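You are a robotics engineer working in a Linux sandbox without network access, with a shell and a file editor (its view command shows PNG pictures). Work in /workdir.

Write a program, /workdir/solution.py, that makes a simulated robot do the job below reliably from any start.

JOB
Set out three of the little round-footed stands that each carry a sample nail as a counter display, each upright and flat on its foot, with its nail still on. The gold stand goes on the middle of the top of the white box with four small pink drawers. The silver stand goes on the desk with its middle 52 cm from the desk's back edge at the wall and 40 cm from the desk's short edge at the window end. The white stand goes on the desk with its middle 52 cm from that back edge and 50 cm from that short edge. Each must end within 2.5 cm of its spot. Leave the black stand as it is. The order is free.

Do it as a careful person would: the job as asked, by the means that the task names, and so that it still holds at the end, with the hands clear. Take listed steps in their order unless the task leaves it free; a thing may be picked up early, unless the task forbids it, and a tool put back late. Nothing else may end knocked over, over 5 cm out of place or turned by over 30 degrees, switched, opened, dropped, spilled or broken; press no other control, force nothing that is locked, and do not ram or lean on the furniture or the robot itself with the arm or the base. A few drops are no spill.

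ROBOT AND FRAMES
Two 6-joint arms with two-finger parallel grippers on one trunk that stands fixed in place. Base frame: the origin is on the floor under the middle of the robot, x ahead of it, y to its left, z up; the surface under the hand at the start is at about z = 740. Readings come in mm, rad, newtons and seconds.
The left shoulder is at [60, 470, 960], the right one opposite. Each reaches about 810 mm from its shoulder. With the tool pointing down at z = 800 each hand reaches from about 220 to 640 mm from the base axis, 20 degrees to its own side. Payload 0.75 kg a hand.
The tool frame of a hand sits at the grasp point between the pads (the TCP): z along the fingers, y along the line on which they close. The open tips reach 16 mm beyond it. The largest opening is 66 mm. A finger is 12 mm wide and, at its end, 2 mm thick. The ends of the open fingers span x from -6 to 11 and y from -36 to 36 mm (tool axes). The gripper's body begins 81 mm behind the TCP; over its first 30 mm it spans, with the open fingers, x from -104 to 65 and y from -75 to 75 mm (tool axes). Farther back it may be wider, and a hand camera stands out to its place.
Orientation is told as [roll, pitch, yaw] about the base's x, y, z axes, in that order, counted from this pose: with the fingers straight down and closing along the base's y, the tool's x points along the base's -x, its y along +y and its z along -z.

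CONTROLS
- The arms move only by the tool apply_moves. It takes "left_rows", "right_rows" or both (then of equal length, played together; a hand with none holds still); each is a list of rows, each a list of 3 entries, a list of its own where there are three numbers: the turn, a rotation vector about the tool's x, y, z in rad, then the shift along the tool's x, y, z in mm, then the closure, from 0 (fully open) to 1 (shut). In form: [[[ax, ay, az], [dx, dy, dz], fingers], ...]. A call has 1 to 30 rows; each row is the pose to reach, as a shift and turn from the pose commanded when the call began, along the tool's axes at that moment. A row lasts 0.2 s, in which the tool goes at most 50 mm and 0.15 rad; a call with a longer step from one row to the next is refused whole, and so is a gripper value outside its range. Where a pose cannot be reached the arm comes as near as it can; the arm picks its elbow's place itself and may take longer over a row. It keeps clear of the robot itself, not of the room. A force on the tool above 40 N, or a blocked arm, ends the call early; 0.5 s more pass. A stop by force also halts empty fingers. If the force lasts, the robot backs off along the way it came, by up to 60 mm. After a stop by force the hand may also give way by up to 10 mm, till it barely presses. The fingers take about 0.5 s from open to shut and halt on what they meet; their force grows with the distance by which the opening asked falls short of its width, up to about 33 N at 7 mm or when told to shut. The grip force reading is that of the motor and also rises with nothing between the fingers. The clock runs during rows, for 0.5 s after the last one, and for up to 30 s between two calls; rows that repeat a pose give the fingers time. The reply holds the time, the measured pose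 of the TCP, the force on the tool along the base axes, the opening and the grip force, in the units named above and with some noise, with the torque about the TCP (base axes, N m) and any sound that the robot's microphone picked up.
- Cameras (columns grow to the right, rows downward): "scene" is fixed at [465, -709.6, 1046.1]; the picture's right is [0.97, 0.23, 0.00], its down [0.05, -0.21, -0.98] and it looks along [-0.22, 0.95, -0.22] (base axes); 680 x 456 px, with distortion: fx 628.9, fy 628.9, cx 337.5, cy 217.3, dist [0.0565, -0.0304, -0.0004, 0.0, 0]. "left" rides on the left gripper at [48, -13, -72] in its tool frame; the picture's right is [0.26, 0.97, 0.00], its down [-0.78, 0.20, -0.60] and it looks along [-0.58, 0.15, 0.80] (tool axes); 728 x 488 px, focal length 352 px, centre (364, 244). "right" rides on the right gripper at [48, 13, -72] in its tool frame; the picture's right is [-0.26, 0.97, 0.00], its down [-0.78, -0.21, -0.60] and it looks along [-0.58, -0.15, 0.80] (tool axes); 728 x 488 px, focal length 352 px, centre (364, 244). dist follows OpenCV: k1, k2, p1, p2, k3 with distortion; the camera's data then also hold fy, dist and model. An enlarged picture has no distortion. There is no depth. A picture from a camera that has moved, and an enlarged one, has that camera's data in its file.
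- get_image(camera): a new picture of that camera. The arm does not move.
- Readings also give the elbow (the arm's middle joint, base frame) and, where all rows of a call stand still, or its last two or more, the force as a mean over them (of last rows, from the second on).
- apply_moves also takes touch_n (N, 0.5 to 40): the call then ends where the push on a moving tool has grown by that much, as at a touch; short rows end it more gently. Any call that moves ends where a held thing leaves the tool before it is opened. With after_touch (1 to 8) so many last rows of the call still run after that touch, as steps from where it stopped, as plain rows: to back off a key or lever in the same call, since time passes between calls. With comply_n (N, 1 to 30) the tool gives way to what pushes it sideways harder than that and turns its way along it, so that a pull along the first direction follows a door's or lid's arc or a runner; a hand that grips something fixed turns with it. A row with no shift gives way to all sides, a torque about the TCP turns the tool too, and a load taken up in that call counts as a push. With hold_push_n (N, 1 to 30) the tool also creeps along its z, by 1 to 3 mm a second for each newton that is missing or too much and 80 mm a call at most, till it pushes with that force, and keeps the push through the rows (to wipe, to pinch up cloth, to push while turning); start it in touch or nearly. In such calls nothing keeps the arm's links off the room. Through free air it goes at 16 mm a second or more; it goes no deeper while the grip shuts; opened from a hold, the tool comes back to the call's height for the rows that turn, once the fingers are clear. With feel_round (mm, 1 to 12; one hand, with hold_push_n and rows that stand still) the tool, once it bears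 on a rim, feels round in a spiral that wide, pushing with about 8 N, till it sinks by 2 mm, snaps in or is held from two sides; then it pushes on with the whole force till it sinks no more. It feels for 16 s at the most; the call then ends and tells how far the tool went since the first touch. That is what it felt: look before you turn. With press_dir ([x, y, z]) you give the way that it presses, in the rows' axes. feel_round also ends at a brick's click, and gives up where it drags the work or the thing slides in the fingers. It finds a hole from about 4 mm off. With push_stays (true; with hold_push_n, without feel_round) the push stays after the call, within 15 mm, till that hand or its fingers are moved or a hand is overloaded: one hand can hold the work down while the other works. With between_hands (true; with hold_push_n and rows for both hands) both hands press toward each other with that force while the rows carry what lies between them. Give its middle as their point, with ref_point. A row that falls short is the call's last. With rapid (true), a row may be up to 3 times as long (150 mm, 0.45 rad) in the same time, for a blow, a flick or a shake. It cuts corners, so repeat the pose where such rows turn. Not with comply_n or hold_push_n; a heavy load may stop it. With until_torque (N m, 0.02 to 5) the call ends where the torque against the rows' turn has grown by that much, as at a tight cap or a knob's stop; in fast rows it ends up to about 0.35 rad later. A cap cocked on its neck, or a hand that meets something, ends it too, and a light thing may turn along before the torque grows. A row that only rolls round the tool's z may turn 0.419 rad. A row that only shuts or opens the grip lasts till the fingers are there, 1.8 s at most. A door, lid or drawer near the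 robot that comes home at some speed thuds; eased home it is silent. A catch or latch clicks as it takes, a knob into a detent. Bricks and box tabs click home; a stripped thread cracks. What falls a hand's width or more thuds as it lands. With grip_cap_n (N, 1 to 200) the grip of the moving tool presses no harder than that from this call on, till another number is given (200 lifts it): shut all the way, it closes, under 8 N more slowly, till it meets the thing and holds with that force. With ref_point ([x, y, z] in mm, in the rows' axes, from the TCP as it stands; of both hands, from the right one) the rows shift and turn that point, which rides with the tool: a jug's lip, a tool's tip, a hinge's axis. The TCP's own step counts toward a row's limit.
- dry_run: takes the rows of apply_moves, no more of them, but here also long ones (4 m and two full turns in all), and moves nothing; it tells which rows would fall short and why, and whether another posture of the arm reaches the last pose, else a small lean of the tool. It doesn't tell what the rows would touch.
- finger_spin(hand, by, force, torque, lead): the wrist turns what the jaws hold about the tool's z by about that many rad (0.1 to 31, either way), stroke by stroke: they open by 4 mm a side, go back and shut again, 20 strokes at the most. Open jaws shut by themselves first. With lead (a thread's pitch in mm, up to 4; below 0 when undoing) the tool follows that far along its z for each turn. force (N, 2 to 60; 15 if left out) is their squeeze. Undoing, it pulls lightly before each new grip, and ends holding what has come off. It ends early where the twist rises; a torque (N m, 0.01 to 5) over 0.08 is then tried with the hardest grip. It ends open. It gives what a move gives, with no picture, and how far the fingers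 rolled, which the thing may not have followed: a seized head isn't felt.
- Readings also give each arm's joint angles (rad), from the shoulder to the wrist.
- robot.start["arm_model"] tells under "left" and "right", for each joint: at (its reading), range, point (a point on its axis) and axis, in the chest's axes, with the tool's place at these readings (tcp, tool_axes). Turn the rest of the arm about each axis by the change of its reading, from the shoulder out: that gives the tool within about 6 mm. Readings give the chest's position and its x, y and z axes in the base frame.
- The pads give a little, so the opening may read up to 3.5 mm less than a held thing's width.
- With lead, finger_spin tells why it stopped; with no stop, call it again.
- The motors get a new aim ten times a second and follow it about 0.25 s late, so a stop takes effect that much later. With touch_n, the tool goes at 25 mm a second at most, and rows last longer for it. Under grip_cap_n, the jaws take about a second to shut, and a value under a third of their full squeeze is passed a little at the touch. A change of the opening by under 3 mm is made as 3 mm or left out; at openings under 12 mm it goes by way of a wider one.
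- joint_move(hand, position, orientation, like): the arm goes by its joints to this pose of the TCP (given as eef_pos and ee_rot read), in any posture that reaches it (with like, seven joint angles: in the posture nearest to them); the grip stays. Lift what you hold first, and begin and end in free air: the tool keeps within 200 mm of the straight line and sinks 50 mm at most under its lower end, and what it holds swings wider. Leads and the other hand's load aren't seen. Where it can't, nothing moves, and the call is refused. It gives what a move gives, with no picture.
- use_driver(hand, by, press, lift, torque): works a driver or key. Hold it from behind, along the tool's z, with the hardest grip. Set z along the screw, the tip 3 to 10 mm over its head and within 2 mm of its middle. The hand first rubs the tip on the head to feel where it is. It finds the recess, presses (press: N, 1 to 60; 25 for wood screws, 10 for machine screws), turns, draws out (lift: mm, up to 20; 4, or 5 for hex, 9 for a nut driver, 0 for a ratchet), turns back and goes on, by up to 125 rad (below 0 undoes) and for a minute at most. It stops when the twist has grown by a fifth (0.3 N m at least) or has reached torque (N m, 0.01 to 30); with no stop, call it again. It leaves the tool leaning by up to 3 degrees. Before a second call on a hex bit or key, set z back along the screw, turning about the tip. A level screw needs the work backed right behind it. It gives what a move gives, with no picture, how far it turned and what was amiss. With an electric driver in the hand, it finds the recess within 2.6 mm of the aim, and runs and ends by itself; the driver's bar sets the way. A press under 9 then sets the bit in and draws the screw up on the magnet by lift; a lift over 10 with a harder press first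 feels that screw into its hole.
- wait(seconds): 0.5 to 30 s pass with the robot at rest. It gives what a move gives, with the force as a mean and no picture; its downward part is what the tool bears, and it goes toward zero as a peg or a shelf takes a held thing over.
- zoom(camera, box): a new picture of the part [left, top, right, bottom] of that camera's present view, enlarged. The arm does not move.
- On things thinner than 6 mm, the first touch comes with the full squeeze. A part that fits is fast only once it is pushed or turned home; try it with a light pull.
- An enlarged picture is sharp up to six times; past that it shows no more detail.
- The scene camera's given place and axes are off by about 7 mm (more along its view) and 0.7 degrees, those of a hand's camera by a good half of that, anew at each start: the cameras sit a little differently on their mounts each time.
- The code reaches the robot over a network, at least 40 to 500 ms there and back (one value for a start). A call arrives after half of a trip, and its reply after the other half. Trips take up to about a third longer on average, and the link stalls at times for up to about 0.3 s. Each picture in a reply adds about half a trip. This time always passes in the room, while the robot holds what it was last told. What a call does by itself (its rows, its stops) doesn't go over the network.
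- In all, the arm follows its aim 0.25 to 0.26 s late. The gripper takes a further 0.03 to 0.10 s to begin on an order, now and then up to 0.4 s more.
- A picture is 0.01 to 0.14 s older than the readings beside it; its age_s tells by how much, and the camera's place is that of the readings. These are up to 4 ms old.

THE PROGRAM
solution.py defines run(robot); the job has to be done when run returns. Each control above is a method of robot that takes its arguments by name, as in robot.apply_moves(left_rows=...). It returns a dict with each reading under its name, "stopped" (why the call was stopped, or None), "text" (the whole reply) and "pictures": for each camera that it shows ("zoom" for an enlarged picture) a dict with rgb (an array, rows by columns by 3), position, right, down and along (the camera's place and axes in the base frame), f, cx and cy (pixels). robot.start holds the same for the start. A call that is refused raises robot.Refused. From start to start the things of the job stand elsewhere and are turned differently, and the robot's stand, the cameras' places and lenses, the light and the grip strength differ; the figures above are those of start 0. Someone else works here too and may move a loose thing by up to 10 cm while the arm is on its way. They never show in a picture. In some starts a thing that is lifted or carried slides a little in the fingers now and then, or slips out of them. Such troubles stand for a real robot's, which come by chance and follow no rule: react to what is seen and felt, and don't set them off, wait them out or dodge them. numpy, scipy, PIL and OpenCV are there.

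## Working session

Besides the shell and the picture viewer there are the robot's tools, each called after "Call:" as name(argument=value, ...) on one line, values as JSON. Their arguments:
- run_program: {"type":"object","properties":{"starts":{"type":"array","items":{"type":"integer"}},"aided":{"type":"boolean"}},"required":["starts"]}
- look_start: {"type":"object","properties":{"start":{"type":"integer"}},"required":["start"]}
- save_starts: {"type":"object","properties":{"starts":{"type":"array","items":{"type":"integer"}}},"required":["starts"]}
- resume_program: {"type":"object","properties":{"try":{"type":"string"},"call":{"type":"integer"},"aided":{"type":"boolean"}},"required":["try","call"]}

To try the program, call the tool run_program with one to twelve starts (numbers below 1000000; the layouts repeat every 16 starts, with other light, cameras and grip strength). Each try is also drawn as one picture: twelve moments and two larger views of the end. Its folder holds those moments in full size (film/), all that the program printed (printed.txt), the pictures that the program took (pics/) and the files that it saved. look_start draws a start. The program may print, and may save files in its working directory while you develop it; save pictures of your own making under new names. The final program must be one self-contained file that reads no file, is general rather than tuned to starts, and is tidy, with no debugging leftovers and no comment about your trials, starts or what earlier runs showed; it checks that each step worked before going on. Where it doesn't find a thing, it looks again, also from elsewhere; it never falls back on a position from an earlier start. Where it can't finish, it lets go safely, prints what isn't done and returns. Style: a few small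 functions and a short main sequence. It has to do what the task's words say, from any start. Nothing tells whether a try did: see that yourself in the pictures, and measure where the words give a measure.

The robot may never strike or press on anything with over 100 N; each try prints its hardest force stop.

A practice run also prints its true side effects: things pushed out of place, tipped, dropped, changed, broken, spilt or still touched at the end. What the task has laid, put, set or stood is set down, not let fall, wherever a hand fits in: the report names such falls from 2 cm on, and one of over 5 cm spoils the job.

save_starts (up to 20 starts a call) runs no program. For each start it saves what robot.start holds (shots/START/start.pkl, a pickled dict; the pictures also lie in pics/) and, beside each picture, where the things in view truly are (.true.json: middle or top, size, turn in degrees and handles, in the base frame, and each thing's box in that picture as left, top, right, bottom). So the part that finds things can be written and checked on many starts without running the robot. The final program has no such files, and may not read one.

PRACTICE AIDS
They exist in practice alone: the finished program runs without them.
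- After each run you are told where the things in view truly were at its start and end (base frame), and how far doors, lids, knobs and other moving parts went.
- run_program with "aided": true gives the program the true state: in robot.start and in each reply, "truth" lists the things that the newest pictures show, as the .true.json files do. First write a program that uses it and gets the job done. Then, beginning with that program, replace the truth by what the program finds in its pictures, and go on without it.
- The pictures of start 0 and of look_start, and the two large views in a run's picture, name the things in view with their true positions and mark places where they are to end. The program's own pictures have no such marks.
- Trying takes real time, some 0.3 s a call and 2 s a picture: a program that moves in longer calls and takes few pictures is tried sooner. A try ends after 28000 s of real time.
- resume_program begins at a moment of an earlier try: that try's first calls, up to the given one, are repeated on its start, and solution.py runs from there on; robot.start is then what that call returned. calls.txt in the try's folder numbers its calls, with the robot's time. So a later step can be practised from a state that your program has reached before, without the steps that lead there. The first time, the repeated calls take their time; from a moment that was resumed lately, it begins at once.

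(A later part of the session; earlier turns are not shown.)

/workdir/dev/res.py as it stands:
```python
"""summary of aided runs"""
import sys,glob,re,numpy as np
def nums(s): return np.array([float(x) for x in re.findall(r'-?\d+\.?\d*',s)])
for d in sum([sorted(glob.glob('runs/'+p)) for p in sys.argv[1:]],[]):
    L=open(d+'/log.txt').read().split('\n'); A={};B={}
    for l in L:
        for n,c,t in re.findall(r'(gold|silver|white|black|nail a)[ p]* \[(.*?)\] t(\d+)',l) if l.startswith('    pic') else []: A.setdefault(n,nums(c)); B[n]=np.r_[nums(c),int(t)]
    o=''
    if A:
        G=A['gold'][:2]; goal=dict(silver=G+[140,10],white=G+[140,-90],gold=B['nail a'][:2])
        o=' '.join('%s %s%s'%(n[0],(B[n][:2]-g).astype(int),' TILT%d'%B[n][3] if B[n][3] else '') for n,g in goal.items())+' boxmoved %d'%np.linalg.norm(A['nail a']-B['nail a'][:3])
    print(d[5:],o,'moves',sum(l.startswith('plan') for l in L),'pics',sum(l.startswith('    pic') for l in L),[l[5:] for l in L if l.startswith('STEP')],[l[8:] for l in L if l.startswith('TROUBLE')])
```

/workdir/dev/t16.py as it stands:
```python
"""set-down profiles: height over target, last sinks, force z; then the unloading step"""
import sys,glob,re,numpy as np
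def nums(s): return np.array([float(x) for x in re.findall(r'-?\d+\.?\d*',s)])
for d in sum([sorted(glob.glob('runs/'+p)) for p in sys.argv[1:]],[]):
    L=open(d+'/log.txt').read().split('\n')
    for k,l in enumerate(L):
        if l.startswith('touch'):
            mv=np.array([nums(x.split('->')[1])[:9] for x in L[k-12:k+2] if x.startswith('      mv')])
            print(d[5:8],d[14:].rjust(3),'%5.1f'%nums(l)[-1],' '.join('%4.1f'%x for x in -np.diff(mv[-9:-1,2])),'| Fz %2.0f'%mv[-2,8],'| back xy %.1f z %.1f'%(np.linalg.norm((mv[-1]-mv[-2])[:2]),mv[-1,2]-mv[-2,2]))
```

Call:
run_program(starts=[200,201,202,203,204,205,206,207,208,209,210,211])

```text
start 200: the program ran to its end; ended at 224 s after 191 calls; force stops 0; side effects: none; picture: runs/012_start200/film.png
truly, at the start (base frame, mm): gold practice stand middle [290.0, 90.0, 761.0], turned -90.0 degrees; nail art organiser middle [421.0, 261.0, 785.0], turned 1.0 degrees; silver practice stand middle [290.0, -10.0, 761.0], turned -90.0 degrees; manicure desk top [555.0, -450.0, 740.0], turned -90.0 degrees; white practice stand middle [310.0, -120.0, 761.0], turned -90.0 degrees; tips drawer middle [380.0, 257.0, 800.0], slid to 0.0 (shut 0.0, open 75.0); rough-edged practice nail middle [310.0, -120.0, 782.0], turned -90.0 degrees; tape drawer middle [462.0, 258.0, 800.0], slid to 0.0 (shut 0.0, open 75.0); case catch middle [399.0, 383.0, 842.0], turned to 0.0 degrees (shut 0.0, open 90.0); natural practice nail middle [290.0, -10.0, 782.0], turned -90.0 degrees; tools drawer middle [380.0, 257.0, 757.0], slid to 0.0 (shut 0.0, open 75.0); sixty second key middle [570.0, 207.0, 848.0], slid to -0.0 (shut 0.0, open 2.0); used practice nail middle [310.0, -230.0, 782.0], turned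 -90.0 degrees; natural practice nail middle [290.0, 90.0, 782.0], turned -90.0 degrees; spare drawer middle [462.0, 258.0, 757.0], slid to 0.0 (shut 0.0, open 75.0); thirty second key middle [570.0, 293.0, 848.0], slid to -0.0 (shut 0.0, open 2.0)
truly, at the end (base frame, mm): gold practice stand middle [423.0, 261.0, 852.0], turned -89.0 degrees; nail art organiser middle [421.0, 261.0, 785.0], turned 1.0 degrees; silver practice stand middle [434.0, 98.0, 761.0], turned -95.0 degrees; manicure desk top [555.0, -450.0, 740.0], turned -90.0 degrees; white practice stand middle [436.0, 4.0, 761.0], turned -83.0 degrees; case catch middle [399.0, 383.0, 842.0], turned to 0.0 degrees (shut 0.0, open 90.0); natural practice nail middle [423.0, 261.0, 873.0], turned -89.0 degrees; tips drawer middle [380.0, 257.0, 800.0], slid to 0.0 (shut 0.0, open 75.0); used practice nail middle [310.0, -230.0, 782.0], turned -90.0 degrees; case lid middle [488.0, 425.0, 832.0], turned to -0.0 degrees (shut 0.0, open 100.0); tools drawer middle [380.0, 257.0, 757.0], slid to 0.0 (shut 0.0, open 75.0); black practice stand middle [310.0, -230.0, 761.0], turned -90.0 degrees; tape drawer middle [462.0, 258.0, 800.0], slid to 0.0 (shut 0.0, open 75.0); travel case middle [483.0, 425.0, 788.0], turned -90.0 degrees; spare drawer middle [462.0, 258.0, 757.0], slid to 0.0 (shut 0.0, open 75.0); cotton pad middle [450.0, -270.0, 741.0], its own corners [[413.0, -257.0, 741.0], [430.0, -304.0, 741.0], [487.0, -283.0, 741.0], [470.0, -236.0, 741.0]], 100% lying open
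truly, parts that move: tips drawer slides from 0 (shut) to 75 (open) mm: 0 at the start, 0 to 0 on the way, 0 at the end; tape drawer slides from 0 (shut) to 75 (open) mm: 0 at the start, 0 to 0 on the way, 0 at the end; case catch turns from 0 (shut) to 90 (open) degrees: 0 at the start, 0 to 0 on the way, 0 at the end; tools drawer slides from 0 (shut) to 75 (open) mm: 0 at the start, 0 to 0 on the way, 0 at the end; sixty second key slides from 0 (shut) to 2 (open) mm: -0 at the start, -0 to -0 on the way, -0 at the end; spare drawer slides from 0 (shut) to 75 (open) mm: 0 at the start, 0 to 0 on the way, 0 at the end; thirty second key slides from 0 (shut) to 2 (open) mm: -0 at the start, -0 to -0 on the way, -0 at the end; case lid turns from 0 (shut) to 100 (open) degrees: -0 at the start, -0 to -0 on the way, -0 at the end

start 201: the program ran to its end; ended at 246 s after 191 calls; force stops 0; side effects: none; picture: runs/012_start201/film.png
truly, at the start (base frame, mm): gold practice stand middle [340.0, 40.0, 761.0], turned -90.0 degrees; nail art organiser middle [471.0, 202.0, 785.0], turned -67.0 degrees; silver practice stand middle [340.0, -60.0, 761.0], turned -90.0 degrees; manicure desk top [605.0, -500.0, 740.0], turned -90.0 degrees; white practice stand middle [360.0, -170.0, 761.0], turned -90.0 degrees; rough-edged practice nail middle [360.0, -170.0, 782.0], turned -90.0 degrees; used practice nail middle [360.0, -280.0, 782.0], turned -90.0 degrees; natural practice nail middle [340.0, -60.0, 782.0], turned -90.0 degrees; black practice stand middle [360.0, -280.0, 761.0], turned -90.0 degrees; natural practice nail middle [340.0, 40.0, 782.0], turned -90.0 degrees; dispenser lid middle [614.0, -170.0, 838.0], turned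 to 0.0 degrees (shut 0.0, open 125.0); pad dish middle [502.0, -200.0, 748.0], turned -90.0 degrees; cotton pad middle [502.0, -200.0, 745.0], its own corners [[468.0, -181.0, 745.0], [477.0, -230.0, 745.0], [536.0, -220.0, 745.0], [527.0, -170.0, 745.0]], 100% lying open; tape drawer middle [484.0, 163.0, 800.0], slid to 0.0 (shut 0.0, open 75.0); tips drawer middle [452.0, 239.0, 800.0], slid to 0.0 (shut 0.0, open 75.0); dispenser pump head middle [615.0, -170.0, 786.0], turned -90.0 degrees
truly, at the end (base frame, mm): gold practice stand middle [467.0, 202.0, 852.0], turned -95.0 degrees; nail art organiser middle [471.0, 202.0, 785.0], turned -67.0 degrees; silver practice stand middle [473.0, 49.0, 761.0], turned -54.0 degrees; manicure desk top [605.0, -500.0, 740.0], turned -90.0 degrees; white practice stand middle [474.0, -50.0, 761.0], turned -85.0 degrees; case catch middle [449.0, 333.0, 842.0], turned to 0.0 degrees (shut 0.0, open 90.0); used practice nail middle [360.0, -280.0, 782.0], turned -90.0 degrees; natural practice nail middle [467.0, 202.0, 873.0], turned -95.0 degrees; black practice stand middle [360.0, -280.0, 761.0], turned -90.0 degrees; tips drawer middle [452.0, 239.0, 800.0], slid to 0.0 (shut 0.0, open 75.0); case lid middle [538.0, 375.0, 832.0], turned to -0.0 degrees (shut 0.0, open 100.0); tools drawer middle [452.0, 239.0, 757.0], slid to 0.0 (shut 0.0, open 75.0); travel case middle [534.0, 375.0, 788.0], turned -90.0 degrees; cotton pad middle [500.0, -320.0, 741.0], its own corners [[463.0, -307.0, 741.0], [480.0, -354.0, 741.0], [537.0, -333.0, 741.0], [520.0, -286.0, 741.0]], 100% lying open; tape drawer middle [484.0, 163.0, 800.0], slid to 0.0 (shut 0.0, open 75.0); spare drawer middle [484.0, 163.0, 757.0], slid to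 0.0 (shut 0.0, open 75.0)
truly, parts that move: dispenser lid turns from 0 (shut) to 125 (open) degrees: 0 at the start, 0 to 0 on the way, 0 at the end; tape drawer slides from 0 (shut) to 75 (open) mm: 0 at the start, 0 to 0 on the way, 0 at the end; tips drawer slides from 0 (shut) to 75 (open) mm: 0 at the start, 0 to 0 on the way, 0 at the end; case catch turns from 0 (shut) to 90 (open) degrees: 0 at the start, 0 to 0 on the way, 0 at the end; spare drawer slides from 0 (shut) to 75 (open) mm: 0 at the start, 0 to 0 on the way, 0 at the end; tools drawer slides from 0 (shut) to 75 (open) mm: 0 at the start, 0 to 0 on the way, 0 at the end; sixty second key slides from 0 (shut) to 2 (open) mm: -0 at the start, -0 to -0 on the way, -0 at the end; case lid turns from 0 (shut) to 100 (open) degrees: -0 at the start, -0 to -0 on the way, -0 at the end

start 202: the program ran to its end; ended at 342 s after 265 calls; force stops 0; side effects: none; picture: runs/012_start202/film.png
truly, at the start (base frame, mm): gold practice stand middle [390.0, 40.0, 761.0], turned -90.0 degrees; nail art organiser middle [502.0, 181.0, 785.0], turned -86.0 degrees; silver practice stand middle [390.0, -60.0, 761.0], turned -90.0 degrees; white practice stand middle [410.0, -170.0, 761.0], turned -90.0 degrees; used practice nail middle [410.0, -280.0, 782.0], turned -90.0 degrees; rough-edged practice nail middle [410.0, -170.0, 782.0], turned -90.0 degrees; tips drawer middle [496.0, 222.0, 800.0], slid to 0.0 (shut 0.0, open 75.0); black practice stand middle [410.0, -280.0, 761.0], turned -90.0 degrees; tape drawer middle [502.0, 140.0, 800.0], slid to 0.0 (shut 0.0, open 75.0); case catch middle [499.0, 333.0, 842.0], turned to 0.0 degrees (shut 0.0, open 90.0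); natural practice nail middle [390.0, 40.0, 782.0], turned -90.0 degrees; natural practice nail middle [390.0, -60.0, 782.0], turned -90.0 degrees; pad dish middle [552.0, -200.0, 748.0], turned -90.0 degrees; cotton pad middle [552.0, -200.0, 745.0], its own corners [[518.0, -181.0, 745.0], [527.0, -230.0, 745.0], [586.0, -220.0, 745.0], [577.0, -170.0, 745.0]], 100% lying open; tools drawer middle [496.0, 222.0, 757.0], slid to 0.0 (shut 0.0, open 75.0); spare drawer middle [502.0, 140.0, 757.0], slid to 0.0 (shut 0.0, open 75.0)
truly, at the end (base frame, mm): gold practice stand middle [497.0, 181.0, 852.0], turned -88.0 degrees; nail art organiser middle [502.0, 181.0, 785.0], turned -86.0 degrees; silver practice stand middle [525.0, 44.0, 761.0], turned -40.0 degrees; manicure desk top [655.0, -500.0, 740.0], turned -90.0 degrees; white practice stand middle [518.0, -52.0, 761.0], turned -88.0 degrees; used practice nail middle [410.0, -280.0, 782.0], turned -90.0 degrees; case catch middle [499.0, 333.0, 842.0], turned to 0.0 degrees (shut 0.0, open 90.0); black practice stand middle [410.0, -280.0, 761.0], turned -90.0 degrees; natural practice nail middle [497.0, 181.0, 873.0], turned -88.0 degrees; tips drawer middle [496.0, 222.0, 800.0], slid to 0.0 (shut 0.0, open 75.0); case lid middle [588.0, 375.0, 832.0], turned to -0.0 degrees (shut 0.0, open 100.0); tools drawer middle [496.0, 222.0, 757.0], slid to 0.0 (shut 0.0, open 75.0); cotton pad middle [550.0, -320.0, 741.0], its own corners [[513.0, -307.0, 741.0], [530.0, -354.0, 741.0], [587.0, -333.0, 741.0], [570.0, -286.0, 741.0]], 100% lying open; tape drawer middle [502.0, 140.0, 800.0], slid to 0.0 (shut 0.0, open 75.0); travel case middle [584.0, 375.0, 788.0], turned -90.0 degrees
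truly, parts that move: tips drawer slides from 0 (shut) to 75 (open) mm: 0 at the start, 0 to 0 on the way, 0 at the end; tape drawer slides from 0 (shut) to 75 (open) mm: 0 at the start, 0 to 0 on the way, 0 at the end; case catch turns from 0 (shut) to 90 (open) degrees: 0 at the start, 0 to 0 on the way, 0 at the end; tools drawer slides from 0 (shut) to 75 (open) mm: 0 at the start, 0 to 0 on the way, 0 at the end; spare drawer slides from 0 (shut) to 75 (open) mm: 0 at the start, 0 to 0 on the way, 0 at the end; case lid turns from 0 (shut) to 100 (open) degrees: -0 at the start, -0 to -0 on the way, -0 at the end; sixty second key slides from 0 (shut) to 2 (open) mm: -0 at the start, -0 to -0 on the way, -0 at the end; thirty second key slides from 0 (shut) to 2 (open) mm: -0 at the start, -0 to -0 on the way, -0 at the end

start 203: the program ran to its end; ended at 234 s after 201 calls; force stops 0; side effects: none; picture: runs/012_start203/film.png
truly, at the start (base frame, mm): gold practice stand middle [290.0, 40.0, 761.0], turned -90.0 degrees; nail art organiser middle [428.0, 167.0, 785.0], turned -174.0 degrees; silver practice stand middle [290.0, -60.0, 761.0], turned -90.0 degrees; white practice stand middle [310.0, -170.0, 761.0], turned -90.0 degrees; tape drawer middle [387.0, 166.0, 800.0], slid to 0.0 (shut 0.0, open 75.0); natural practice nail middle [290.0, 40.0, 782.0], turned -90.0 degrees; tips drawer middle [469.0, 174.0, 800.0], slid to 0.0 (shut 0.0, open 75.0); case catch middle [399.0, 333.0, 842.0], turned to 0.0 degrees (shut 0.0, open 90.0); natural practice nail middle [290.0, -60.0, 782.0], turned -90.0 degrees; sixty second key middle [570.0, 157.0, 848.0], slid to -0.0 (shut 0.0, open 2.0); rough-edged practice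 nail middle [310.0, -170.0, 782.0], turned -90.0 degrees; thirty second key middle [570.0, 243.0, 848.0], slid to -0.0 (shut 0.0, open 2.0); case lid middle [488.0, 375.0, 832.0], turned to -0.0 degrees (shut 0.0, open 100.0); empty polish bottle brush cap middle [565.0, 45.0, 783.0], turned -90.0 degrees; used practice nail middle [310.0, -280.0, 782.0], turned -90.0 degrees; empty polish bottle middle [565.0, 45.0, 767.0], turned -90.0 degrees
truly, at the end (base frame, mm): gold practice stand middle [419.0, 167.0, 852.0], turned -87.0 degrees; nail art organiser middle [428.0, 167.0, 785.0], turned -174.0 degrees; silver practice stand middle [429.0, 54.0, 761.0], turned -51.0 degrees; manicure desk top [555.0, -500.0, 740.0], turned -90.0 degrees; white practice stand middle [425.0, -44.0, 761.0], turned -94.0 degrees; case catch middle [399.0, 333.0, 842.0], turned to 0.0 degrees (shut 0.0, open 90.0); used practice nail middle [310.0, -280.0, 782.0], turned -90.0 degrees; case lid middle [488.0, 375.0, 832.0], turned to -0.0 degrees (shut 0.0, open 100.0); black practice stand middle [310.0, -280.0, 761.0], turned -90.0 degrees; natural practice nail middle [419.0, 167.0, 873.0], turned -87.0 degrees; travel case middle [484.0, 375.0, 788.0], turned -90.0 degrees; tape drawer middle [387.0, 166.0, 800.0], slid to 0.0 (shut 0.0, open 75.0); cotton pad middle [450.0, -320.0, 741.0], its own corners [[413.0, -307.0, 741.0], [430.0, -354.0, 741.0], [487.0, -333.0, 741.0], [470.0, -286.0, 741.0]], 100% lying open; tips drawer middle [469.0, 175.0, 800.0], slid to 0.0 (shut 0.0, open 75.0); thirty second key middle [570.0, 243.0, 848.0], slid to -0.0 (shut 0.0, open 2.0); pad dish middle [452.0, -200.0, 748.0], turned -90.0 degrees
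truly, parts that move: tape drawer slides from 0 (shut) to 75 (open) mm: 0 at the start, 0 to 0 on the way, 0 at the end; tips drawer slides from 0 (shut) to 75 (open) mm: 0 at the start, 0 to 0 on the way, 0 at the end; case catch turns from 0 (shut) to 90 (open) degrees: 0 at the start, 0 to 0 on the way, 0 at the end; sixty second key slides from 0 (shut) to 2 (open) mm: -0 at the start, -0 to -0 on the way, -0 at the end; thirty second key slides from 0 (shut) to 2 (open) mm: -0 at the start, -0 to -0 on the way, -0 at the end; case lid turns from 0 (shut) to 100 (open) degrees: -0 at the start, -0 to -0 on the way, -0 at the end; dispenser lid turns from 0 (shut) to 125 (open) degrees: 0 at the start, 0 to 0 on the way, 0 at the end

start 204: the program ran to its end; ended at 298 s after 256 calls; force stops 0; side effects: none; picture: runs/012_start204/film.png
truly, at the start (base frame, mm): gold practice stand middle [340.0, -10.0, 761.0], turned -90.0 degrees; nail art organiser middle [451.0, 145.0, 785.0], turned -59.0 degrees; silver practice stand middle [340.0, -110.0, 761.0], turned -90.0 degrees; white practice stand middle [360.0, -220.0, 761.0], turned -90.0 degrees; rough-edged practice nail middle [360.0, -220.0, 782.0], turned -90.0 degrees; natural practice nail middle [340.0, -10.0, 782.0], turned -90.0 degrees; used practice nail middle [360.0, -330.0, 782.0], turned -90.0 degrees; natural practice nail middle [340.0, -110.0, 782.0], turned -90.0 degrees; tips drawer middle [427.0, 178.0, 800.0], slid to 0.0 (shut 0.0, open 75.0); tape drawer middle [470.0, 108.0, 800.0], slid to 0.0 (shut 0.0, open 75.0); black practice stand middle [360.0, -330.0, 761.0], turned -90.0 degrees; dispenser lid middle [614.0, -220.0, 838.0], turned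 to 0.0 degrees (shut 0.0, open 125.0); pad dish middle [502.0, -250.0, 748.0], turned -90.0 degrees; cotton pad middle [502.0, -250.0, 745.0], its own corners [[468.0, -231.0, 745.0], [477.0, -280.0, 745.0], [536.0, -270.0, 745.0], [527.0, -220.0, 745.0]], 100% lying open; tools drawer middle [427.0, 178.0, 757.0], slid to 0.0 (shut 0.0, open 75.0); case catch middle [449.0, 283.0, 842.0], turned to 0.0 degrees (shut 0.0, open 90.0)
truly, at the end (base frame, mm): gold practice stand middle [453.0, 146.0, 852.0], turned -91.0 degrees; nail art organiser middle [451.0, 145.0, 785.0], turned -59.0 degrees; silver practice stand middle [471.0, -4.0, 761.0], turned -37.0 degrees; manicure desk top [605.0, -550.0, 740.0], turned -90.0 degrees; white practice stand middle [476.0, -111.0, 761.0], turned -89.0 degrees; used practice nail middle [360.0, -330.0, 782.0], turned -90.0 degrees; case catch middle [449.0, 283.0, 842.0], turned to 0.0 degrees (shut 0.0, open 90.0); black practice stand middle [360.0, -330.0, 761.0], turned -90.0 degrees; case lid middle [538.0, 325.0, 832.0], turned to -0.0 degrees (shut 0.0, open 100.0); natural practice nail middle [453.0, 146.0, 873.0], turned -91.0 degrees; tips drawer middle [427.0, 178.0, 800.0], slid to 0.0 (shut 0.0, open 75.0); cotton pad middle [500.0, -370.0, 741.0], its own corners [[463.0, -357.0, 741.0], [480.0, -404.0, 741.0], [537.0, -383.0, 741.0], [520.0, -336.0, 741.0]], 100% lying open; tools drawer middle [427.0, 178.0, 757.0], slid to 0.0 (shut 0.0, open 75.0); travel case middle [534.0, 325.0, 788.0], turned -90.0 degrees; pad dish middle [502.0, -250.0, 748.0], turned -90.0 degrees; cotton pad middle [502.0, -250.0, 745.0], its own corners [[468.0, -231.0, 745.0], [477.0, -280.0, 745.0], [536.0, -270.0, 745.0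], [527.0, -220.0, 745.0]], 100% lying open
truly, parts that move: tips drawer slides from 0 (shut) to 75 (open) mm: 0 at the start, 0 to 0 on the way, 0 at the end; tape drawer slides from 0 (shut) to 75 (open) mm: 0 at the start, 0 to 0 on the way, 0 at the end; dispenser lid turns from 0 (shut) to 125 (open) degrees: 0 at the start, 0 to 0 on the way, 0 at the end; tools drawer slides from 0 (shut) to 75 (open) mm: 0 at the start, 0 to 0 on the way, 0 at the end; case catch turns from 0 (shut) to 90 (open) degrees: 0 at the start, 0 to 0 on the way, 0 at the end; spare drawer slides from 0 (shut) to 75 (open) mm: 0 at the start, 0 to 0 on the way, 0 at the end; sixty second key slides from 0 (shut) to 2 (open) mm: -0 at the start, -0 to -0 on the way, -0 at the end; case lid turns from 0 (shut) to 100 (open) degrees: -0 at the start, -0 to -0 on the way, -0 at the end

start 205: the program ran to its end; ended at 252 s after 199 calls; force stops 0; side effects: none; picture: runs/012_start205/film.png
truly, at the start (base frame, mm): gold practice stand middle [290.0, 40.0, 761.0], turned -90.0 degrees; nail art organiser middle [423.0, 202.0, 785.0], turned 108.0 degrees; silver practice stand middle [290.0, -60.0, 761.0], turned -90.0 degrees; white practice stand middle [310.0, -170.0, 761.0], turned -90.0 degrees; natural practice nail middle [290.0, 40.0, 782.0], turned -90.0 degrees; rough-edged practice nail middle [310.0, -170.0, 782.0], turned -90.0 degrees; case catch middle [399.0, 333.0, 842.0], turned to 0.0 degrees (shut 0.0, open 90.0); natural practice nail middle [290.0, -60.0, 782.0], turned -90.0 degrees; used practice nail middle [310.0, -280.0, 782.0], turned -90.0 degrees; sixty second key middle [570.0, 157.0, 848.0], slid to -0.0 (shut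 0.0, open 2.0); thirty second key middle [570.0, 243.0, 848.0], slid to -0.0 (shut 0.0, open 2.0); black practice stand middle [310.0, -280.0, 761.0], turned -90.0 degrees; dispenser lid middle [564.0, -170.0, 838.0], turned to 0.0 degrees (shut 0.0, open 125.0); empty polish bottle brush cap middle [565.0, 45.0, 783.0], turned -90.0 degrees; pad dish middle [452.0, -200.0, 748.0], turned -90.0 degrees; cotton pad middle [452.0, -200.0, 745.0], its own corners [[418.0, -181.0, 745.0], [427.0, -230.0, 745.0], [486.0, -220.0, 745.0], [477.0, -170.0, 745.0]], 100% lying open
truly, at the end (base frame, mm): gold practice stand middle [418.0, 203.0, 852.0], turned -97.0 degrees; nail art organiser middle [423.0, 202.0, 785.0], turned 108.0 degrees; silver practice stand middle [430.0, 45.0, 761.0], turned -47.0 degrees; manicure desk top [555.0, -500.0, 740.0], turned -90.0 degrees; white practice stand middle [428.0, -51.0, 761.0], turned -85.0 degrees; case catch middle [399.0, 333.0, 842.0], turned to 0.0 degrees (shut 0.0, open 90.0); used practice nail middle [310.0, -280.0, 782.0], turned -90.0 degrees; natural practice nail middle [418.0, 203.0, 873.0], turned -97.0 degrees; case lid middle [488.0, 375.0, 832.0], turned to -0.0 degrees (shut 0.0, open 100.0); black practice stand middle [310.0, -280.0, 761.0], turned -90.0 degrees; travel case middle [484.0, 375.0, 788.0], turned -90.0 degrees; cotton pad middle [450.0, -320.0, 741.0], its own corners [[413.0, -307.0, 741.0], [430.0, -354.0, 741.0], [487.0, -333.0, 741.0], [470.0, -286.0, 741.0]], 100% lying open; thirty second key middle [570.0, 243.0, 848.0], slid to -0.0 (shut 0.0, open 2.0); pad dish middle [452.0, -200.0, 748.0], turned -90.0 degrees; cotton pad middle [452.0, -200.0, 745.0], its own corners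 [[418.0, -181.0, 745.0], [427.0, -230.0, 745.0], [486.0, -220.0, 745.0], [477.0, -170.0, 745.0]], 100% lying open; sixty second key middle [570.0, 157.0, 848.0], slid to -0.0 (shut 0.0, open 2.0)
truly, parts that move: case catch turns from 0 (shut) to 90 (open) degrees: 0 at the start, 0 to 0 on the way, 0 at the end; sixty second key slides from 0 (shut) to 2 (open) mm: -0 at the start, -0 to -0 on the way, -0 at the end; thirty second key slides from 0 (shut) to 2 (open) mm: -0 at the start, -0 to -0 on the way, -0 at the end; dispenser lid turns from 0 (shut) to 125 (open) degrees: 0 at the start, 0 to 0 on the way, 0 at the end; case lid turns from 0 (shut) to 100 (open) degrees: -0 at the start, -0 to -0 on the way, -0 at the end

start 206: the program ran to its end; ended at 224 s after 175 calls; force stops 0; side effects: none; picture: runs/012_start206/film.png
truly, at the start (base frame, mm): gold practice stand middle [390.0, -10.0, 761.0], turned -90.0 degrees; nail art organiser middle [496.0, 151.0, 785.0], turned 105.0 degrees; silver practice stand middle [390.0, -110.0, 761.0], turned -90.0 degrees; white practice stand middle [410.0, -220.0, 761.0], turned -90.0 degrees; case catch middle [499.0, 283.0, 842.0], turned to 0.0 degrees (shut 0.0, open 90.0); used practice nail middle [410.0, -330.0, 782.0], turned -90.0 degrees; natural practice nail middle [390.0, -10.0, 782.0], turned -90.0 degrees; rough-edged practice nail middle [410.0, -220.0, 782.0], turned -90.0 degrees; black practice stand middle [410.0, -330.0, 761.0], turned -90.0 degrees; pad dish middle [552.0, -250.0, 748.0], turned -90.0 degrees; cotton pad middle [552.0, -250.0, 745.0], its own corners [[518.0, -231.0, 745.0], [527.0, -280.0, 745.0], [586.0, -270.0, 745.0], [577.0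, -220.0, 745.0]], 100% lying open; dispenser lid middle [664.0, -220.0, 838.0], turned to 0.0 degrees (shut 0.0, open 125.0); natural practice nail middle [390.0, -110.0, 782.0], turned -90.0 degrees; cotton pad middle [550.0, -370.0, 741.0], its own corners [[513.0, -357.0, 741.0], [530.0, -404.0, 741.0], [587.0, -383.0, 741.0], [570.0, -336.0, 741.0]], 100% lying open; dispenser pump head middle [665.0, -220.0, 786.0], turned -90.0 degrees; sixty second key middle [670.0, 107.0, 848.0], slid to -0.0 (shut 0.0, open 2.0)
truly, at the end (base frame, mm): gold practice stand middle [493.0, 152.0, 852.0], turned -91.0 degrees; nail art organiser middle [496.0, 151.0, 785.0], turned 105.0 degrees; silver practice stand middle [527.0, 3.0, 761.0], turned -70.0 degrees; manicure desk top [655.0, -550.0, 740.0], turned -90.0 degrees; white practice stand middle [528.0, -100.0, 761.0], turned -87.0 degrees; used practice nail middle [410.0, -330.0, 782.0], turned -90.0 degrees; case catch middle [499.0, 283.0, 842.0], turned to 0.0 degrees (shut 0.0, open 90.0); black practice stand middle [410.0, -330.0, 761.0], turned -90.0 degrees; natural practice nail middle [493.0, 152.0, 873.0], turned -91.0 degrees; case lid middle [588.0, 325.0, 832.0], turned to -0.0 degrees (shut 0.0, open 100.0); cotton pad middle [550.0, -370.0, 741.0], its own corners [[513.0, -357.0, 741.0], [530.0, -404.0, 741.0], [587.0, -383.0, 741.0], [570.0, -336.0, 741.0]], 100% lying open; travel case middle [584.0, 325.0, 788.0], turned -90.0 degrees
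truly, parts that move: case catch turns from 0 (shut) to 90 (open) degrees: 0 at the start, 0 to 0 on the way, 0 at the end; dispenser lid turns from 0 (shut) to 125 (open) degrees: 0 at the start, 0 to 0 on the way, 0 at the end; sixty second key slides from 0 (shut) to 2 (open) mm: -0 at the start, -0 to -0 on the way, -0 at the end; thirty second key slides from 0 (shut) to 2 (open) mm: -0 at the start, -0 to -0 on the way, -0 at the end; case lid turns from 0 (shut) to 100 (open) degrees: -0 at the start, -0 to -0 on the way, -0 at the end

start 207: the program ran to its end; ended at 246 s after 174 calls; force stops 0; side effects: none; picture: runs/012_start207/film.png
truly, at the start (base frame, mm): gold practice stand middle [390.0, -10.0, 761.0], turned -90.0 degrees; nail art organiser middle [517.0, 141.0, 785.0], turned -19.0 degrees; silver practice stand middle [390.0, -110.0, 761.0], turned -90.0 degrees; white practice stand middle [410.0, -220.0, 761.0], turned -90.0 degrees; rough-edged practice nail middle [410.0, -220.0, 782.0], turned -90.0 degrees; natural practice nail middle [390.0, -110.0, 782.0], turned -90.0 degrees; tips drawer middle [477.0, 151.0, 800.0], slid to 0.0 (shut 0.0, open 75.0); natural practice nail middle [390.0, -10.0, 782.0], turned -90.0 degrees; case catch middle [499.0, 283.0, 842.0], turned to 0.0 degrees (shut 0.0, open 90.0); used practice nail middle [410.0, -330.0, 782.0], turned -90.0 degrees; tools drawer middle [477.0, 151.0, 757.0], slid to 0.0 (shut 0.0, open 75.0); tape drawer middle [555.0, 125.0, 800.0], slid to 0.0 (shut 0.0, open 75.0); black practice stand middle [410.0, -330.0, 761.0], turned -90.0 degrees; pad dish middle [552.0, -250.0, 748.0], turned -90.0 degrees; cotton pad middle [552.0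, -250.0, 745.0], its own corners [[518.0, -231.0, 745.0], [527.0, -280.0, 745.0], [586.0, -269.0, 745.0], [577.0, -220.0, 745.0]], 100% lying open; spare drawer middle [555.0, 125.0, 757.0], slid to 0.0 (shut 0.0, open 75.0)
truly, at the end (base frame, mm): gold practice stand middle [511.0, 138.0, 852.0], turned -91.0 degrees; nail art organiser middle [517.0, 141.0, 785.0], turned -18.0 degrees; silver practice stand middle [533.0, -1.0, 761.0], turned -86.0 degrees; manicure desk top [655.0, -550.0, 740.0], turned -90.0 degrees; white practice stand middle [536.0, -103.0, 761.0], turned -90.0 degrees; used practice nail middle [410.0, -330.0, 782.0], turned -90.0 degrees; case catch middle [499.0, 283.0, 842.0], turned to 0.0 degrees (shut 0.0, open 90.0); black practice stand middle [410.0, -330.0, 761.0], turned -90.0 degrees; case lid middle [588.0, 325.0, 832.0], turned to -0.0 degrees (shut 0.0, open 100.0); natural practice nail middle [511.0, 138.0, 873.0], turned -91.0 degrees; tips drawer middle [477.0, 151.0, 800.0], slid to 0.0 (shut 0.0, open 75.0); cotton pad middle [550.0, -370.0, 741.0], its own corners [[513.0, -357.0, 741.0], [530.0, -404.0, 741.0], [587.0, -383.0, 741.0], [570.0, -336.0, 741.0]], 100% lying open; travel case middle [583.0, 325.0, 788.0], turned -90.0 degrees; tools drawer middle [477.0, 151.0, 757.0], slid to 0.0 (shut 0.0, open 75.0)
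truly, parts that move: tips drawer slides from 0 (shut) to 75 (open) mm: 0 at the start, 0 to 0 on the way, 0 at the end; case catch turns from 0 (shut) to 90 (open) degrees: 0 at the start, 0 to 0 on the way, 0 at the end; tools drawer slides from 0 (shut) to 75 (open) mm: 0 at the start, 0 to 0 on the way, 0 at the end; tape drawer slides from 0 (shut) to 75 (open) mm: 0 at the start, 0 to 0 on the way, 0 at the end; spare drawer slides from 0 (shut) to 75 (open) mm: 0 at the start, 0 to 0 on the way, 0 at the end; case lid turns from 0 (shut) to 100 (open) degrees: -0 at the start, -0 to -0 on the way, -0 at the end; sixty second key slides from 0 (shut) to 2 (open) mm: -0 at the start, -0 to -0 on the way, -0 at the end; dispenser lid turns from 0 (shut) to 125 (open) degrees: 0 at the start, 0 to 0 on the way, 0 at the end

start 208: the program ran to its end; ended at 223 s after 181 calls; force stops 0; side effects: none; picture: runs/012_start208/film.png
truly, at the start (base frame, mm): gold practice stand middle [340.0, -10.0, 761.0], turned -90.0 degrees; nail art organiser middle [443.0, 143.0, 785.0], turned 118.0 degrees; silver practice stand middle [340.0, -110.0, 761.0], turned -90.0 degrees; white practice stand middle [360.0, -220.0, 761.0], turned -90.0 degrees; rough-edged practice nail middle [360.0, -220.0, 782.0], turned -90.0 degrees; natural practice nail middle [340.0, -110.0, 782.0], turned -90.0 degrees; natural practice nail middle [340.0, -10.0, 782.0], turned -90.0 degrees; used practice nail middle [360.0, -330.0, 782.0], turned -90.0 degrees; pad dish middle [502.0, -250.0, 748.0], turned -90.0 degrees; cotton pad middle [502.0, -250.0, 745.0], its own corners [[468.0, -231.0, 745.0], [477.0, -280.0, 745.0], [536.0, -270.0, 745.0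], [527.0, -220.0, 745.0]], 100% lying open; black practice stand middle [360.0, -330.0, 761.0], turned -90.0 degrees; dispenser lid middle [614.0, -220.0, 838.0], turned to 0.0 degrees (shut 0.0, open 125.0); dispenser pump head middle [615.0, -220.0, 786.0], turned -90.0 degrees; case catch middle [449.0, 283.0, 842.0], turned to 0.0 degrees (shut 0.0, open 90.0); pink gel polish brush cap middle [610.0, -130.0, 778.0], turned -107.0 degrees; remover dispenser middle [615.0, -220.0, 782.0], turned -90.0 degrees
truly, at the end (base frame, mm): gold practice stand middle [439.0, 143.0, 852.0], turned -92.0 degrees; nail art organiser middle [443.0, 143.0, 785.0], turned 118.0 degrees; silver practice stand middle [472.0, -9.0, 761.0], turned -46.0 degrees; manicure desk top [605.0, -550.0, 740.0], turned -90.0 degrees; white practice stand middle [478.0, -105.0, 761.0], turned -88.0 degrees; used practice nail middle [360.0, -330.0, 782.0], turned -90.0 degrees; case catch middle [449.0, 283.0, 842.0], turned to 0.0 degrees (shut 0.0, open 90.0); black practice stand middle [360.0, -330.0, 761.0], turned -90.0 degrees; natural practice nail middle [439.0, 143.0, 873.0], turned -92.0 degrees; case lid middle [538.0, 325.0, 832.0], turned to -0.0 degrees (shut 0.0, open 100.0); cotton pad middle [500.0, -370.0, 741.0], its own corners [[463.0, -357.0, 741.0], [480.0, -404.0, 741.0], [537.0, -383.0, 741.0], [520.0, -336.0, 741.0]], 100% lying open; travel case middle [534.0, 325.0, 788.0], turned -90.0 degrees; pad dish middle [502.0, -250.0, 748.0], turned -90.0 degrees; cotton pad middle [502.0, -250.0, 745.0], its own corners [[468.0, -231.0, 745.0], [477.0, -280.0, 745.0], [536.0, -270.0, 745.0], [527.0, -220.0, 745.0]], 100% lying open
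truly, parts that move: dispenser lid turns from 0 (shut) to 125 (open) degrees: 0 at the start, 0 to 0 on the way, 0 at the end; case catch turns from 0 (shut) to 90 (open) degrees: 0 at the start, 0 to 0 on the way, 0 at the end; sixty second key slides from 0 (shut) to 2 (open) mm: -0 at the start, -0 to -0 on the way, -0 at the end; thirty second key slides from 0 (shut) to 2 (open) mm: -0 at the start, -0 to -0 on the way, -0 at the end; case lid turns from 0 (shut) to 100 (open) degrees: -0 at the start, -0 to -0 on the way, -0 at the end

start 209: the program ran to its end; ended at 252 s after 170 calls; force stops 0; side effects: none; picture: runs/012_start209/film.png
truly, at the start (base frame, mm): gold practice stand middle [340.0, 40.0, 761.0], turned -90.0 degrees; nail art organiser middle [460.0, 185.0, 785.0], turned 93.0 degrees; silver practice stand middle [340.0, -60.0, 761.0], turned -90.0 degrees; white practice stand middle [360.0, -170.0, 761.0], turned -90.0 degrees; natural practice nail middle [340.0, 40.0, 782.0], turned -90.0 degrees; rough-edged practice nail middle [360.0, -170.0, 782.0], turned -90.0 degrees; used practice nail middle [360.0, -280.0, 782.0], turned -90.0 degrees; case catch middle [449.0, 333.0, 842.0], turned to 0.0 degrees (shut 0.0, open 90.0); natural practice nail middle [340.0, -60.0, 782.0], turned -90.0 degrees; black practice stand middle [360.0, -280.0, 761.0], turned -90.0 degrees; dispenser lid middle [614.0, -170.0, 838.0], turned to 0.0 degrees (shut 0.0, open 125.0); pad dish middle [502.0, -200.0, 748.0], turned -90.0 degrees; cotton pad middle [502.0, -200.0, 745.0], its own corners [[468.0, -181.0, 745.0], [477.0, -230.0, 745.0], [536.0, -219.0, 745.0], [527.0, -170.0, 745.0]], 100% lying open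; dispenser pump head middle [615.0, -170.0, 786.0], turned -90.0 degrees; sixty second key middle [620.0, 157.0, 848.0], slid to -0.0 (shut 0.0, open 2.0); cotton pad middle [500.0, -320.0, 741.0], its own corners [[463.0, -307.0, 741.0], [480.0, -354.0, 741.0], [537.0, -333.0, 741.0], [520.0, -286.0, 741.0]], 100% lying open
truly, at the end (base frame, mm): gold practice stand middle [458.0, 181.0, 852.0], turned -90.0 degrees; nail art organiser middle [460.0, 185.0, 785.0], turned 93.0 degrees; silver practice stand middle [480.0, 55.0, 761.0], turned -44.0 degrees; manicure desk top [605.0, -500.0, 740.0], turned -90.0 degrees; white practice stand middle [477.0, -45.0, 761.0], turned -87.0 degrees; case catch middle [449.0, 333.0, 842.0], turned to 0.0 degrees (shut 0.0, open 90.0); used practice nail middle [360.0, -280.0, 782.0], turned -90.0 degrees; black practice stand middle [360.0, -280.0, 761.0], turned -90.0 degrees; natural practice nail middle [458.0, 181.0, 873.0], turned -90.0 degrees; case lid middle [538.0, 375.0, 832.0], turned to -0.0 degrees (shut 0.0, open 100.0); travel case middle [533.0, 375.0, 788.0], turned -90.0 degrees; cotton pad middle [500.0, -320.0, 741.0], its own corners [[463.0, -307.0, 741.0], [480.0, -354.0, 741.0], [537.0, -333.0, 741.0], [520.0, -286.0, 741.0]], 100% lying open; pad dish middle [502.0, -200.0, 748.0], turned -90.0 degrees; cotton pad middle [502.0, -200.0, 745.0], its own corners [[468.0, -181.0, 745.0], [477.0, -230.0, 745.0], [536.0, -219.0, 745.0], [527.0, -170.0, 745.0]], 100% lying open; thirty second key middle [620.0, 243.0, 848.0], slid to -0.0 (shut 0.0, open 2.0)
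truly, parts that move: case catch turns from 0 (shut) to 90 (open) degrees: 0 at the start, 0 to 0 on the way, 0 at the end; dispenser lid turns from 0 (shut) to 125 (open) degrees: 0 at the start, 0 to 0 on the way, 0 at the end; sixty second key slides from 0 (shut) to 2 (open) mm: -0 at the start, -0 to -0 on the way, -0 at the end; thirty second key slides from 0 (shut) to 2 (open) mm: -0 at the start, -0 to -0 on the way, -0 at the end; case lid turns from 0 (shut) to 100 (open) degrees: -0 at the start, -0 to -0 on the way, -0 at the end

start 210: the program ran to its end; ended at 233 s after 190 calls; force stops 0; side effects: none; picture: runs/012_start210/film.png
truly, at the start (base frame, mm): gold practice stand middle [290.0, 90.0, 761.0], turned -90.0 degrees; nail art organiser middle [398.0, 283.0, 785.0], turned 0.0 degrees; silver practice stand middle [290.0, -10.0, 761.0], turned -90.0 degrees; white practice stand middle [310.0, -120.0, 761.0], turned -90.0 degrees; case catch middle [399.0, 383.0, 842.0], turned to 0.0 degrees (shut 0.0, open 90.0); case lid middle [488.0, 425.0, 832.0], turned to -0.0 degrees (shut 0.0, open 100.0); thirty second key middle [570.0, 293.0, 848.0], slid to -0.0 (shut 0.0, open 2.0); rough-edged practice nail middle [310.0, -120.0, 782.0], turned -90.0 degrees; tape drawer middle [439.0, 280.0, 800.0], slid to 0.0 (shut 0.0, open 75.0); natural practice nail middle [290.0, -10.0, 782.0], turned -90.0 degrees; tips drawer middle [357.0, 280.0, 800.0], slid to 0.0 (shut 0.0, open 75.0); sixty second key middle [570.0, 207.0, 848.0], slid to -0.0 (shut 0.0, open 2.0); travel case middle [484.0, 425.0, 788.0], turned -90.0 degrees; spare drawer middle [439.0, 280.0, 757.0], slid to 0.0 (shut 0.0, open 75.0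); used practice nail middle [310.0, -230.0, 782.0], turned -90.0 degrees; natural practice nail middle [290.0, 90.0, 782.0], turned -90.0 degrees
truly, at the end (base frame, mm): gold practice stand middle [396.0, 281.0, 852.0], turned -91.0 degrees; nail art organiser middle [398.0, 283.0, 785.0], turned 0.0 degrees; silver practice stand middle [434.0, 101.0, 761.0], turned -90.0 degrees; manicure desk top [555.0, -450.0, 740.0], turned -90.0 degrees; white practice stand middle [437.0, 1.0, 761.0], turned -86.0 degrees; case catch middle [399.0, 383.0, 842.0], turned to 0.0 degrees (shut 0.0, open 90.0); natural practice nail middle [396.0, 281.0, 873.0], turned -91.0 degrees; tips drawer middle [357.0, 280.0, 800.0], slid to 0.0 (shut 0.0, open 75.0); case lid middle [488.0, 425.0, 832.0], turned to -0.0 degrees (shut 0.0, open 100.0); used practice nail middle [310.0, -230.0, 782.0], turned -90.0 degrees; tools drawer middle [357.0, 280.0, 757.0], slid to 0.0 (shut 0.0, open 75.0); tape drawer middle [439.0, 280.0, 800.0], slid to 0.0 (shut 0.0, open 75.0); black practice stand middle [310.0, -230.0, 761.0], turned -90.0 degrees; travel case middle [484.0, 425.0, 788.0], turned -90.0 degrees; spare drawer middle [439.0, 280.0, 757.0], slid to 0.0 (shut 0.0, open 75.0); thirty second key middle [570.0, 293.0, 848.0], slid to -0.0 (shut 0.0, open 2.0)
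truly, parts that move: case catch turns from 0 (shut) to 90 (open) degrees: 0 at the start, 0 to 0 on the way, 0 at the end; case lid turns from 0 (shut) to 100 (open) degrees: -0 at the start, -0 to -0 on the way, -0 at the end; thirty second key slides from 0 (shut) to 2 (open) mm: -0 at the start, -0 to -0 on the way, -0 at the end; tape drawer slides from 0 (shut) to 75 (open) mm: 0 at the start, 0 to 0 on the way, 0 at the end; tips drawer slides from 0 (shut) to 75 (open) mm: 0 at the start, 0 to 0 on the way, 0 at the end; sixty second key slides from 0 (shut) to 2 (open) mm: -0 at the start, -0 to -0 on the way, -0 at the end; spare drawer slides from 0 (shut) to 75 (open) mm: 0 at the start, 0 to 0 on the way, 0 at the end; tools drawer slides from 0 (shut) to 75 (open) mm: 0 at the start, 0 to 0 on the way, 0 at the end

start 211: the program ran to its end; ended at 244 s after 195 calls; force stops 0; side effects: none; picture: runs/012_start211/film.png
truly, at the start (base frame, mm): gold practice stand middle [290.0, 40.0, 761.0], turned -90.0 degrees; nail art organiser middle [379.0, 168.0, 785.0], turned -159.0 degrees; silver practice stand middle [290.0, -60.0, 761.0], turned -90.0 degrees; manicure desk top [555.0, -500.0, 740.0], turned -90.0 degrees; white practice stand middle [310.0, -170.0, 761.0], turned -90.0 degrees; rough-edged practice nail middle [310.0, -170.0, 782.0], turned -90.0 degrees; natural practice nail middle [290.0, -60.0, 782.0], turned -90.0 degrees; used practice nail middle [310.0, -280.0, 782.0], turned -90.0 degrees; natural practice nail middle [290.0, 40.0, 782.0], turned -90.0 degrees; tape drawer middle [339.0, 156.0, 800.0], slid to 0.0 (shut 0.0, open 75.0); dispenser lid middle [564.0, -170.0, 838.0], turned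 to 0.0 degrees (shut 0.0, open 125.0); pad dish middle [452.0, -200.0, 748.0], turned -90.0 degrees; cotton pad middle [452.0, -200.0, 745.0], its own corners [[418.0, -181.0, 745.0], [427.0, -230.0, 745.0], [486.0, -219.0, 745.0], [477.0, -170.0, 745.0]], 100% lying open; black practice stand middle [310.0, -280.0, 761.0], turned -90.0 degrees; tips drawer middle [416.0, 186.0, 800.0], slid to 0.0 (shut 0.0, open 75.0); dispenser pump head middle [565.0, -170.0, 786.0], turned -90.0 degrees
truly, at the end (base frame, mm): gold practice stand middle [376.0, 170.0, 852.0], turned -91.0 degrees; nail art organiser middle [379.0, 168.0, 785.0], turned -159.0 degrees; silver practice stand middle [430.0, 50.0, 761.0], turned -53.0 degrees; manicure desk top [555.0, -500.0, 740.0], turned -90.0 degrees; white practice stand middle [429.0, -45.0, 761.0], turned -85.0 degrees; case catch middle [399.0, 333.0, 842.0], turned to 0.0 degrees (shut 0.0, open 90.0); used practice nail middle [310.0, -280.0, 782.0], turned -90.0 degrees; natural practice nail middle [376.0, 170.0, 873.0], turned -91.0 degrees; case lid middle [488.0, 375.0, 832.0], turned to -0.0 degrees (shut 0.0, open 100.0); black practice stand middle [310.0, -280.0, 761.0], turned -90.0 degrees; tape drawer middle [339.0, 156.0, 800.0], slid to 0.0 (shut 0.0, open 75.0); travel case middle [483.0, 375.0, 788.0], turned -90.0 degrees; tips drawer middle [416.0, 186.0, 800.0], slid to 0.0 (shut 0.0, open 75.0); cotton pad middle [450.0, -320.0, 741.0], its own corners [[413.0, -307.0, 741.0], [430.0, -354.0, 741.0], [487.0, -333.0, 741.0], [470.0, -286.0, 741.0]], 100% lying open; spare drawer middle [339.0, 156.0, 757.0], slid to 0.0 (shut 0.0, open 75.0); tools drawer middle [416.0, 186.0, 757.0], slid to 0.0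 (shut 0.0, open 75.0)
truly, parts that move: tape drawer slides from 0 (shut) to 75 (open) mm: 0 at the start, 0 to 0 on the way, 0 at the end; dispenser lid turns from 0 (shut) to 125 (open) degrees: 0 at the start, 0 to 0 on the way, 0 at the end; tips drawer slides from 0 (shut) to 75 (open) mm: 0 at the start, 0 to 0 on the way, 0 at the end; case catch turns from 0 (shut) to 90 (open) degrees: 0 at the start, 0 to 0 on the way, 0 at the end; spare drawer slides from 0 (shut) to 75 (open) mm: 0 at the start, 0 to 0 on the way, 0 at the end; tools drawer slides from 0 (shut) to 75 (open) mm: 0 at the start, 0 to 0 on the way, 0 at the end; sixty second key slides from 0 (shut) to 2 (open) mm: -0 at the start, -0 to -0 on the way, -0 at the end; thirty second key slides from 0 (shut) to 2 (open) mm: -0 at the start, -0 to -0 on the way, -0 at the end
```

```bash
cd /workdir; cp dev/main.py dev/main_012.py; python3 dev/res.py '012*' | cut -c1-120; ls runs/012_start200 runs/012_start200/film; for s in 202 204; do grep -e '^SCENE' -e '^plan' -e '^hold' -e '^touch' runs/012_start$s/log.txt | sed 's/ 740\.0*//g; s/black \[[^]]*\]//' | cut -c1-150; done; python3 dev/t16.py '012*' | awk '{printf "%s/%s/%s ",$3,$13,$17}'
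```

```text
012_start200  moves 3 pics 63 ['1.50 1.26 [426.1 263.1 829.0]'] []
012_start201  moves 3 pics 60 ['1.76 2.13 [469.3 193.2 830.6]'] []
012_start202  moves 4 pics 76 ['1.62 1.83 [505.4 178.8 832.2]'] []
012_start203  moves 3 pics 61 ['3.12 1.02 [422.2 151.3 836.3]'] []
012_start204  moves 3 pics 121 ['1.20 2.07 [456.0 156.3 827.6]'] []
012_start205  moves 3 pics 72 ['8.6 1.89 [427.5 208.9 827.7]'] []
012_start206  moves 3 pics 63 ['1.73 2.23 [494.8 146.0 829.6]'] []
012_start207  moves 3 pics 63 ['1.86 0.45 [515.9 130.9 827.6]'] []
012_start208  moves 3 pics 63 ['5.7 1.40 [449.9 147.7 828.3]'] []
012_start209  moves 3 pics 60 ['1.79 1.67 [458.4 174.1 833.2]'] []
012_start210  moves 3 pics 59 ['2.14 0.66 [397.1 277.6 832.2]'] []
012_start211  moves 3 pics 67 ['1.67 0.64 [376.0 166.5 829.3]'] []
runs/012_start200:
calls.txt
film
film.png
log.pkl
log.txt
pics
printed.txt
solution.py

runs/012_start200/film:
00_0s.png
01_18s.png
02_37s.png
03_53s.png
04_70s.png
05_86s.png
06_99s.png
07_118s.png
08_142s.png
09_166s.png
10_197s.png
11_224s.png
SCENE [1044.1  452.6 ] [505.0 184.9 831.0   1.7] white [ 417. -168. ] gold [395.  43.] silver [396. -57.]  ['silver', 'white', 'gold']
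plan silver 36.9 right [ -0.0 -40.0   3.3] [ -0.0 -40.0  60.0]
hold [-11.3  -5.1  -6.0] 762.0 [531.1  52.6]
touch [ 2.2 -0.5  8.4]
SCENE [1044.4  453.4 ] [505.2 184.7 831.0   1.7] white [ 416. -167. ] gold [395.  43.] silver [503.  44.]  ['silver', 'white', 'gold']
plan white 2.78 right [  0.0 -24.0   6.7] [ -0.0 -24.0  10.0]
hold [-13.1  -1.2   2.2] 762.0 [531.4 -46.6]
touch [ 1.20  0.08 -1.20]
SCENE [1044.9  453.2 ] [504.6 185.0 831.0   1.7] gold [395.  43.] silver [503.  44.]  white [523. -48.] ['silver', 'gold']
plan gold 7.6 left [  0.0 -20.0   0.2] [  0.0 -20.0   0.0]
hold [ 0.8 -6.2  1.2] 853.0 [504.6 185.0 831.0]
touch [ 1.38 -0.04 -1.70]
SCENE [1045.1  452.3 ] [505.9 183.4 831.0   1.7] gold [502. 185. 831.] silver [503.  43.]  white [523. -49.] ['silver']
plan silver 97.5 right [ -0.0 -40.0  46.6] [ -0.0 -40.0  40.0]
hold [-1.47  0.23  3.41] 762.0 [532.1  52.3]
touch [ 0.38  0.80 -1.80]
SCENE [1043.7  453.9 ] [504.4 185.9 831.0   1.7] gold [501. 187. 831.] silver [529.  49.]  white [523. -46.] []
SCENE [994.2 408.4] [452.4 156.1 831.0   2.1] white [ 365. -205. ]  gold [345.   2.] silver [347. -99.] ['silver', 'white', 'gold']
plan silver 12.4 right [  0.0 -24.0   5.6] [ -0.0 -24.0  60.0]
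hold [ -7.6 -13.4  -1.5] 762.0 [481.2   8.4]
touch [2.4 2.0 4.6]
SCENE [996.3 408.9] [453.5 155.3 831.0   2.1]  white [ 367. -204. ] gold [343.   3.] silver [476.   8.] ['white', 'gold']
plan white 1.12 right [  0.0 -20.0   8.8] [ -0.0 -20.0  10.0]
hold [ -7.5 -21.1   1.9] 762.0 [483.3 -91.1]
touch [ 2.58  1.35 -1.90]
SCENE [996.0 408.6] [453.4 155.3 831.0   2.1] white [481. -98.]  gold [345.   2.] silver [474.   9.] ['gold']
plan gold 8.2 left [  0.0 -20.0   2.1] [  0.0 -20.0   0.0]
hold [ 2.58  1.05 -3.38] 853.0 [453.4 155.3 831.0]
touch [ 1.22 -0.65  0.70]
SCENE [995.7 408.7] [453.0 155.3 831.0   2.1] white [480. -98.] gold [456. 157. 831.]  silver [474.   9.] []
-0.8/6/0.5 -0.9/9/1.0 0.5/9/1.0 2.9/7/0.7 1.0/12/0.4 1.6/14/3.9 8.4/11/3.7 -1.2/7/2.2 -1.7/11/2.7 -1.8/7/2.7 1.7/10/1.6 -2.2/11/0.8 -2.4/16/5.3 4.6/12/1.7 -1.9/6/3.8 0.7/10/1.4 1.6/11/0.2 -0.1/9/1.2 -1.6/13/0.9 1.1/10/1.2 0.7/9/0.6 1.1/14/1.7 -0.8/10/0.1 -0.5/12/0.2 1.2/15/2.6 4.1/6/4.3 -1.0/10/2.1 -2.4/13/0.5 0.9/9/0.8 0.3/10/1.3 -0.3/9/0.7 -1.8/11/0.2 -0.7/11/0.6 -1.3/16/1.7 -0.2/15/1.4 -1.3/10/0.2 1.0/16/1.0 
```

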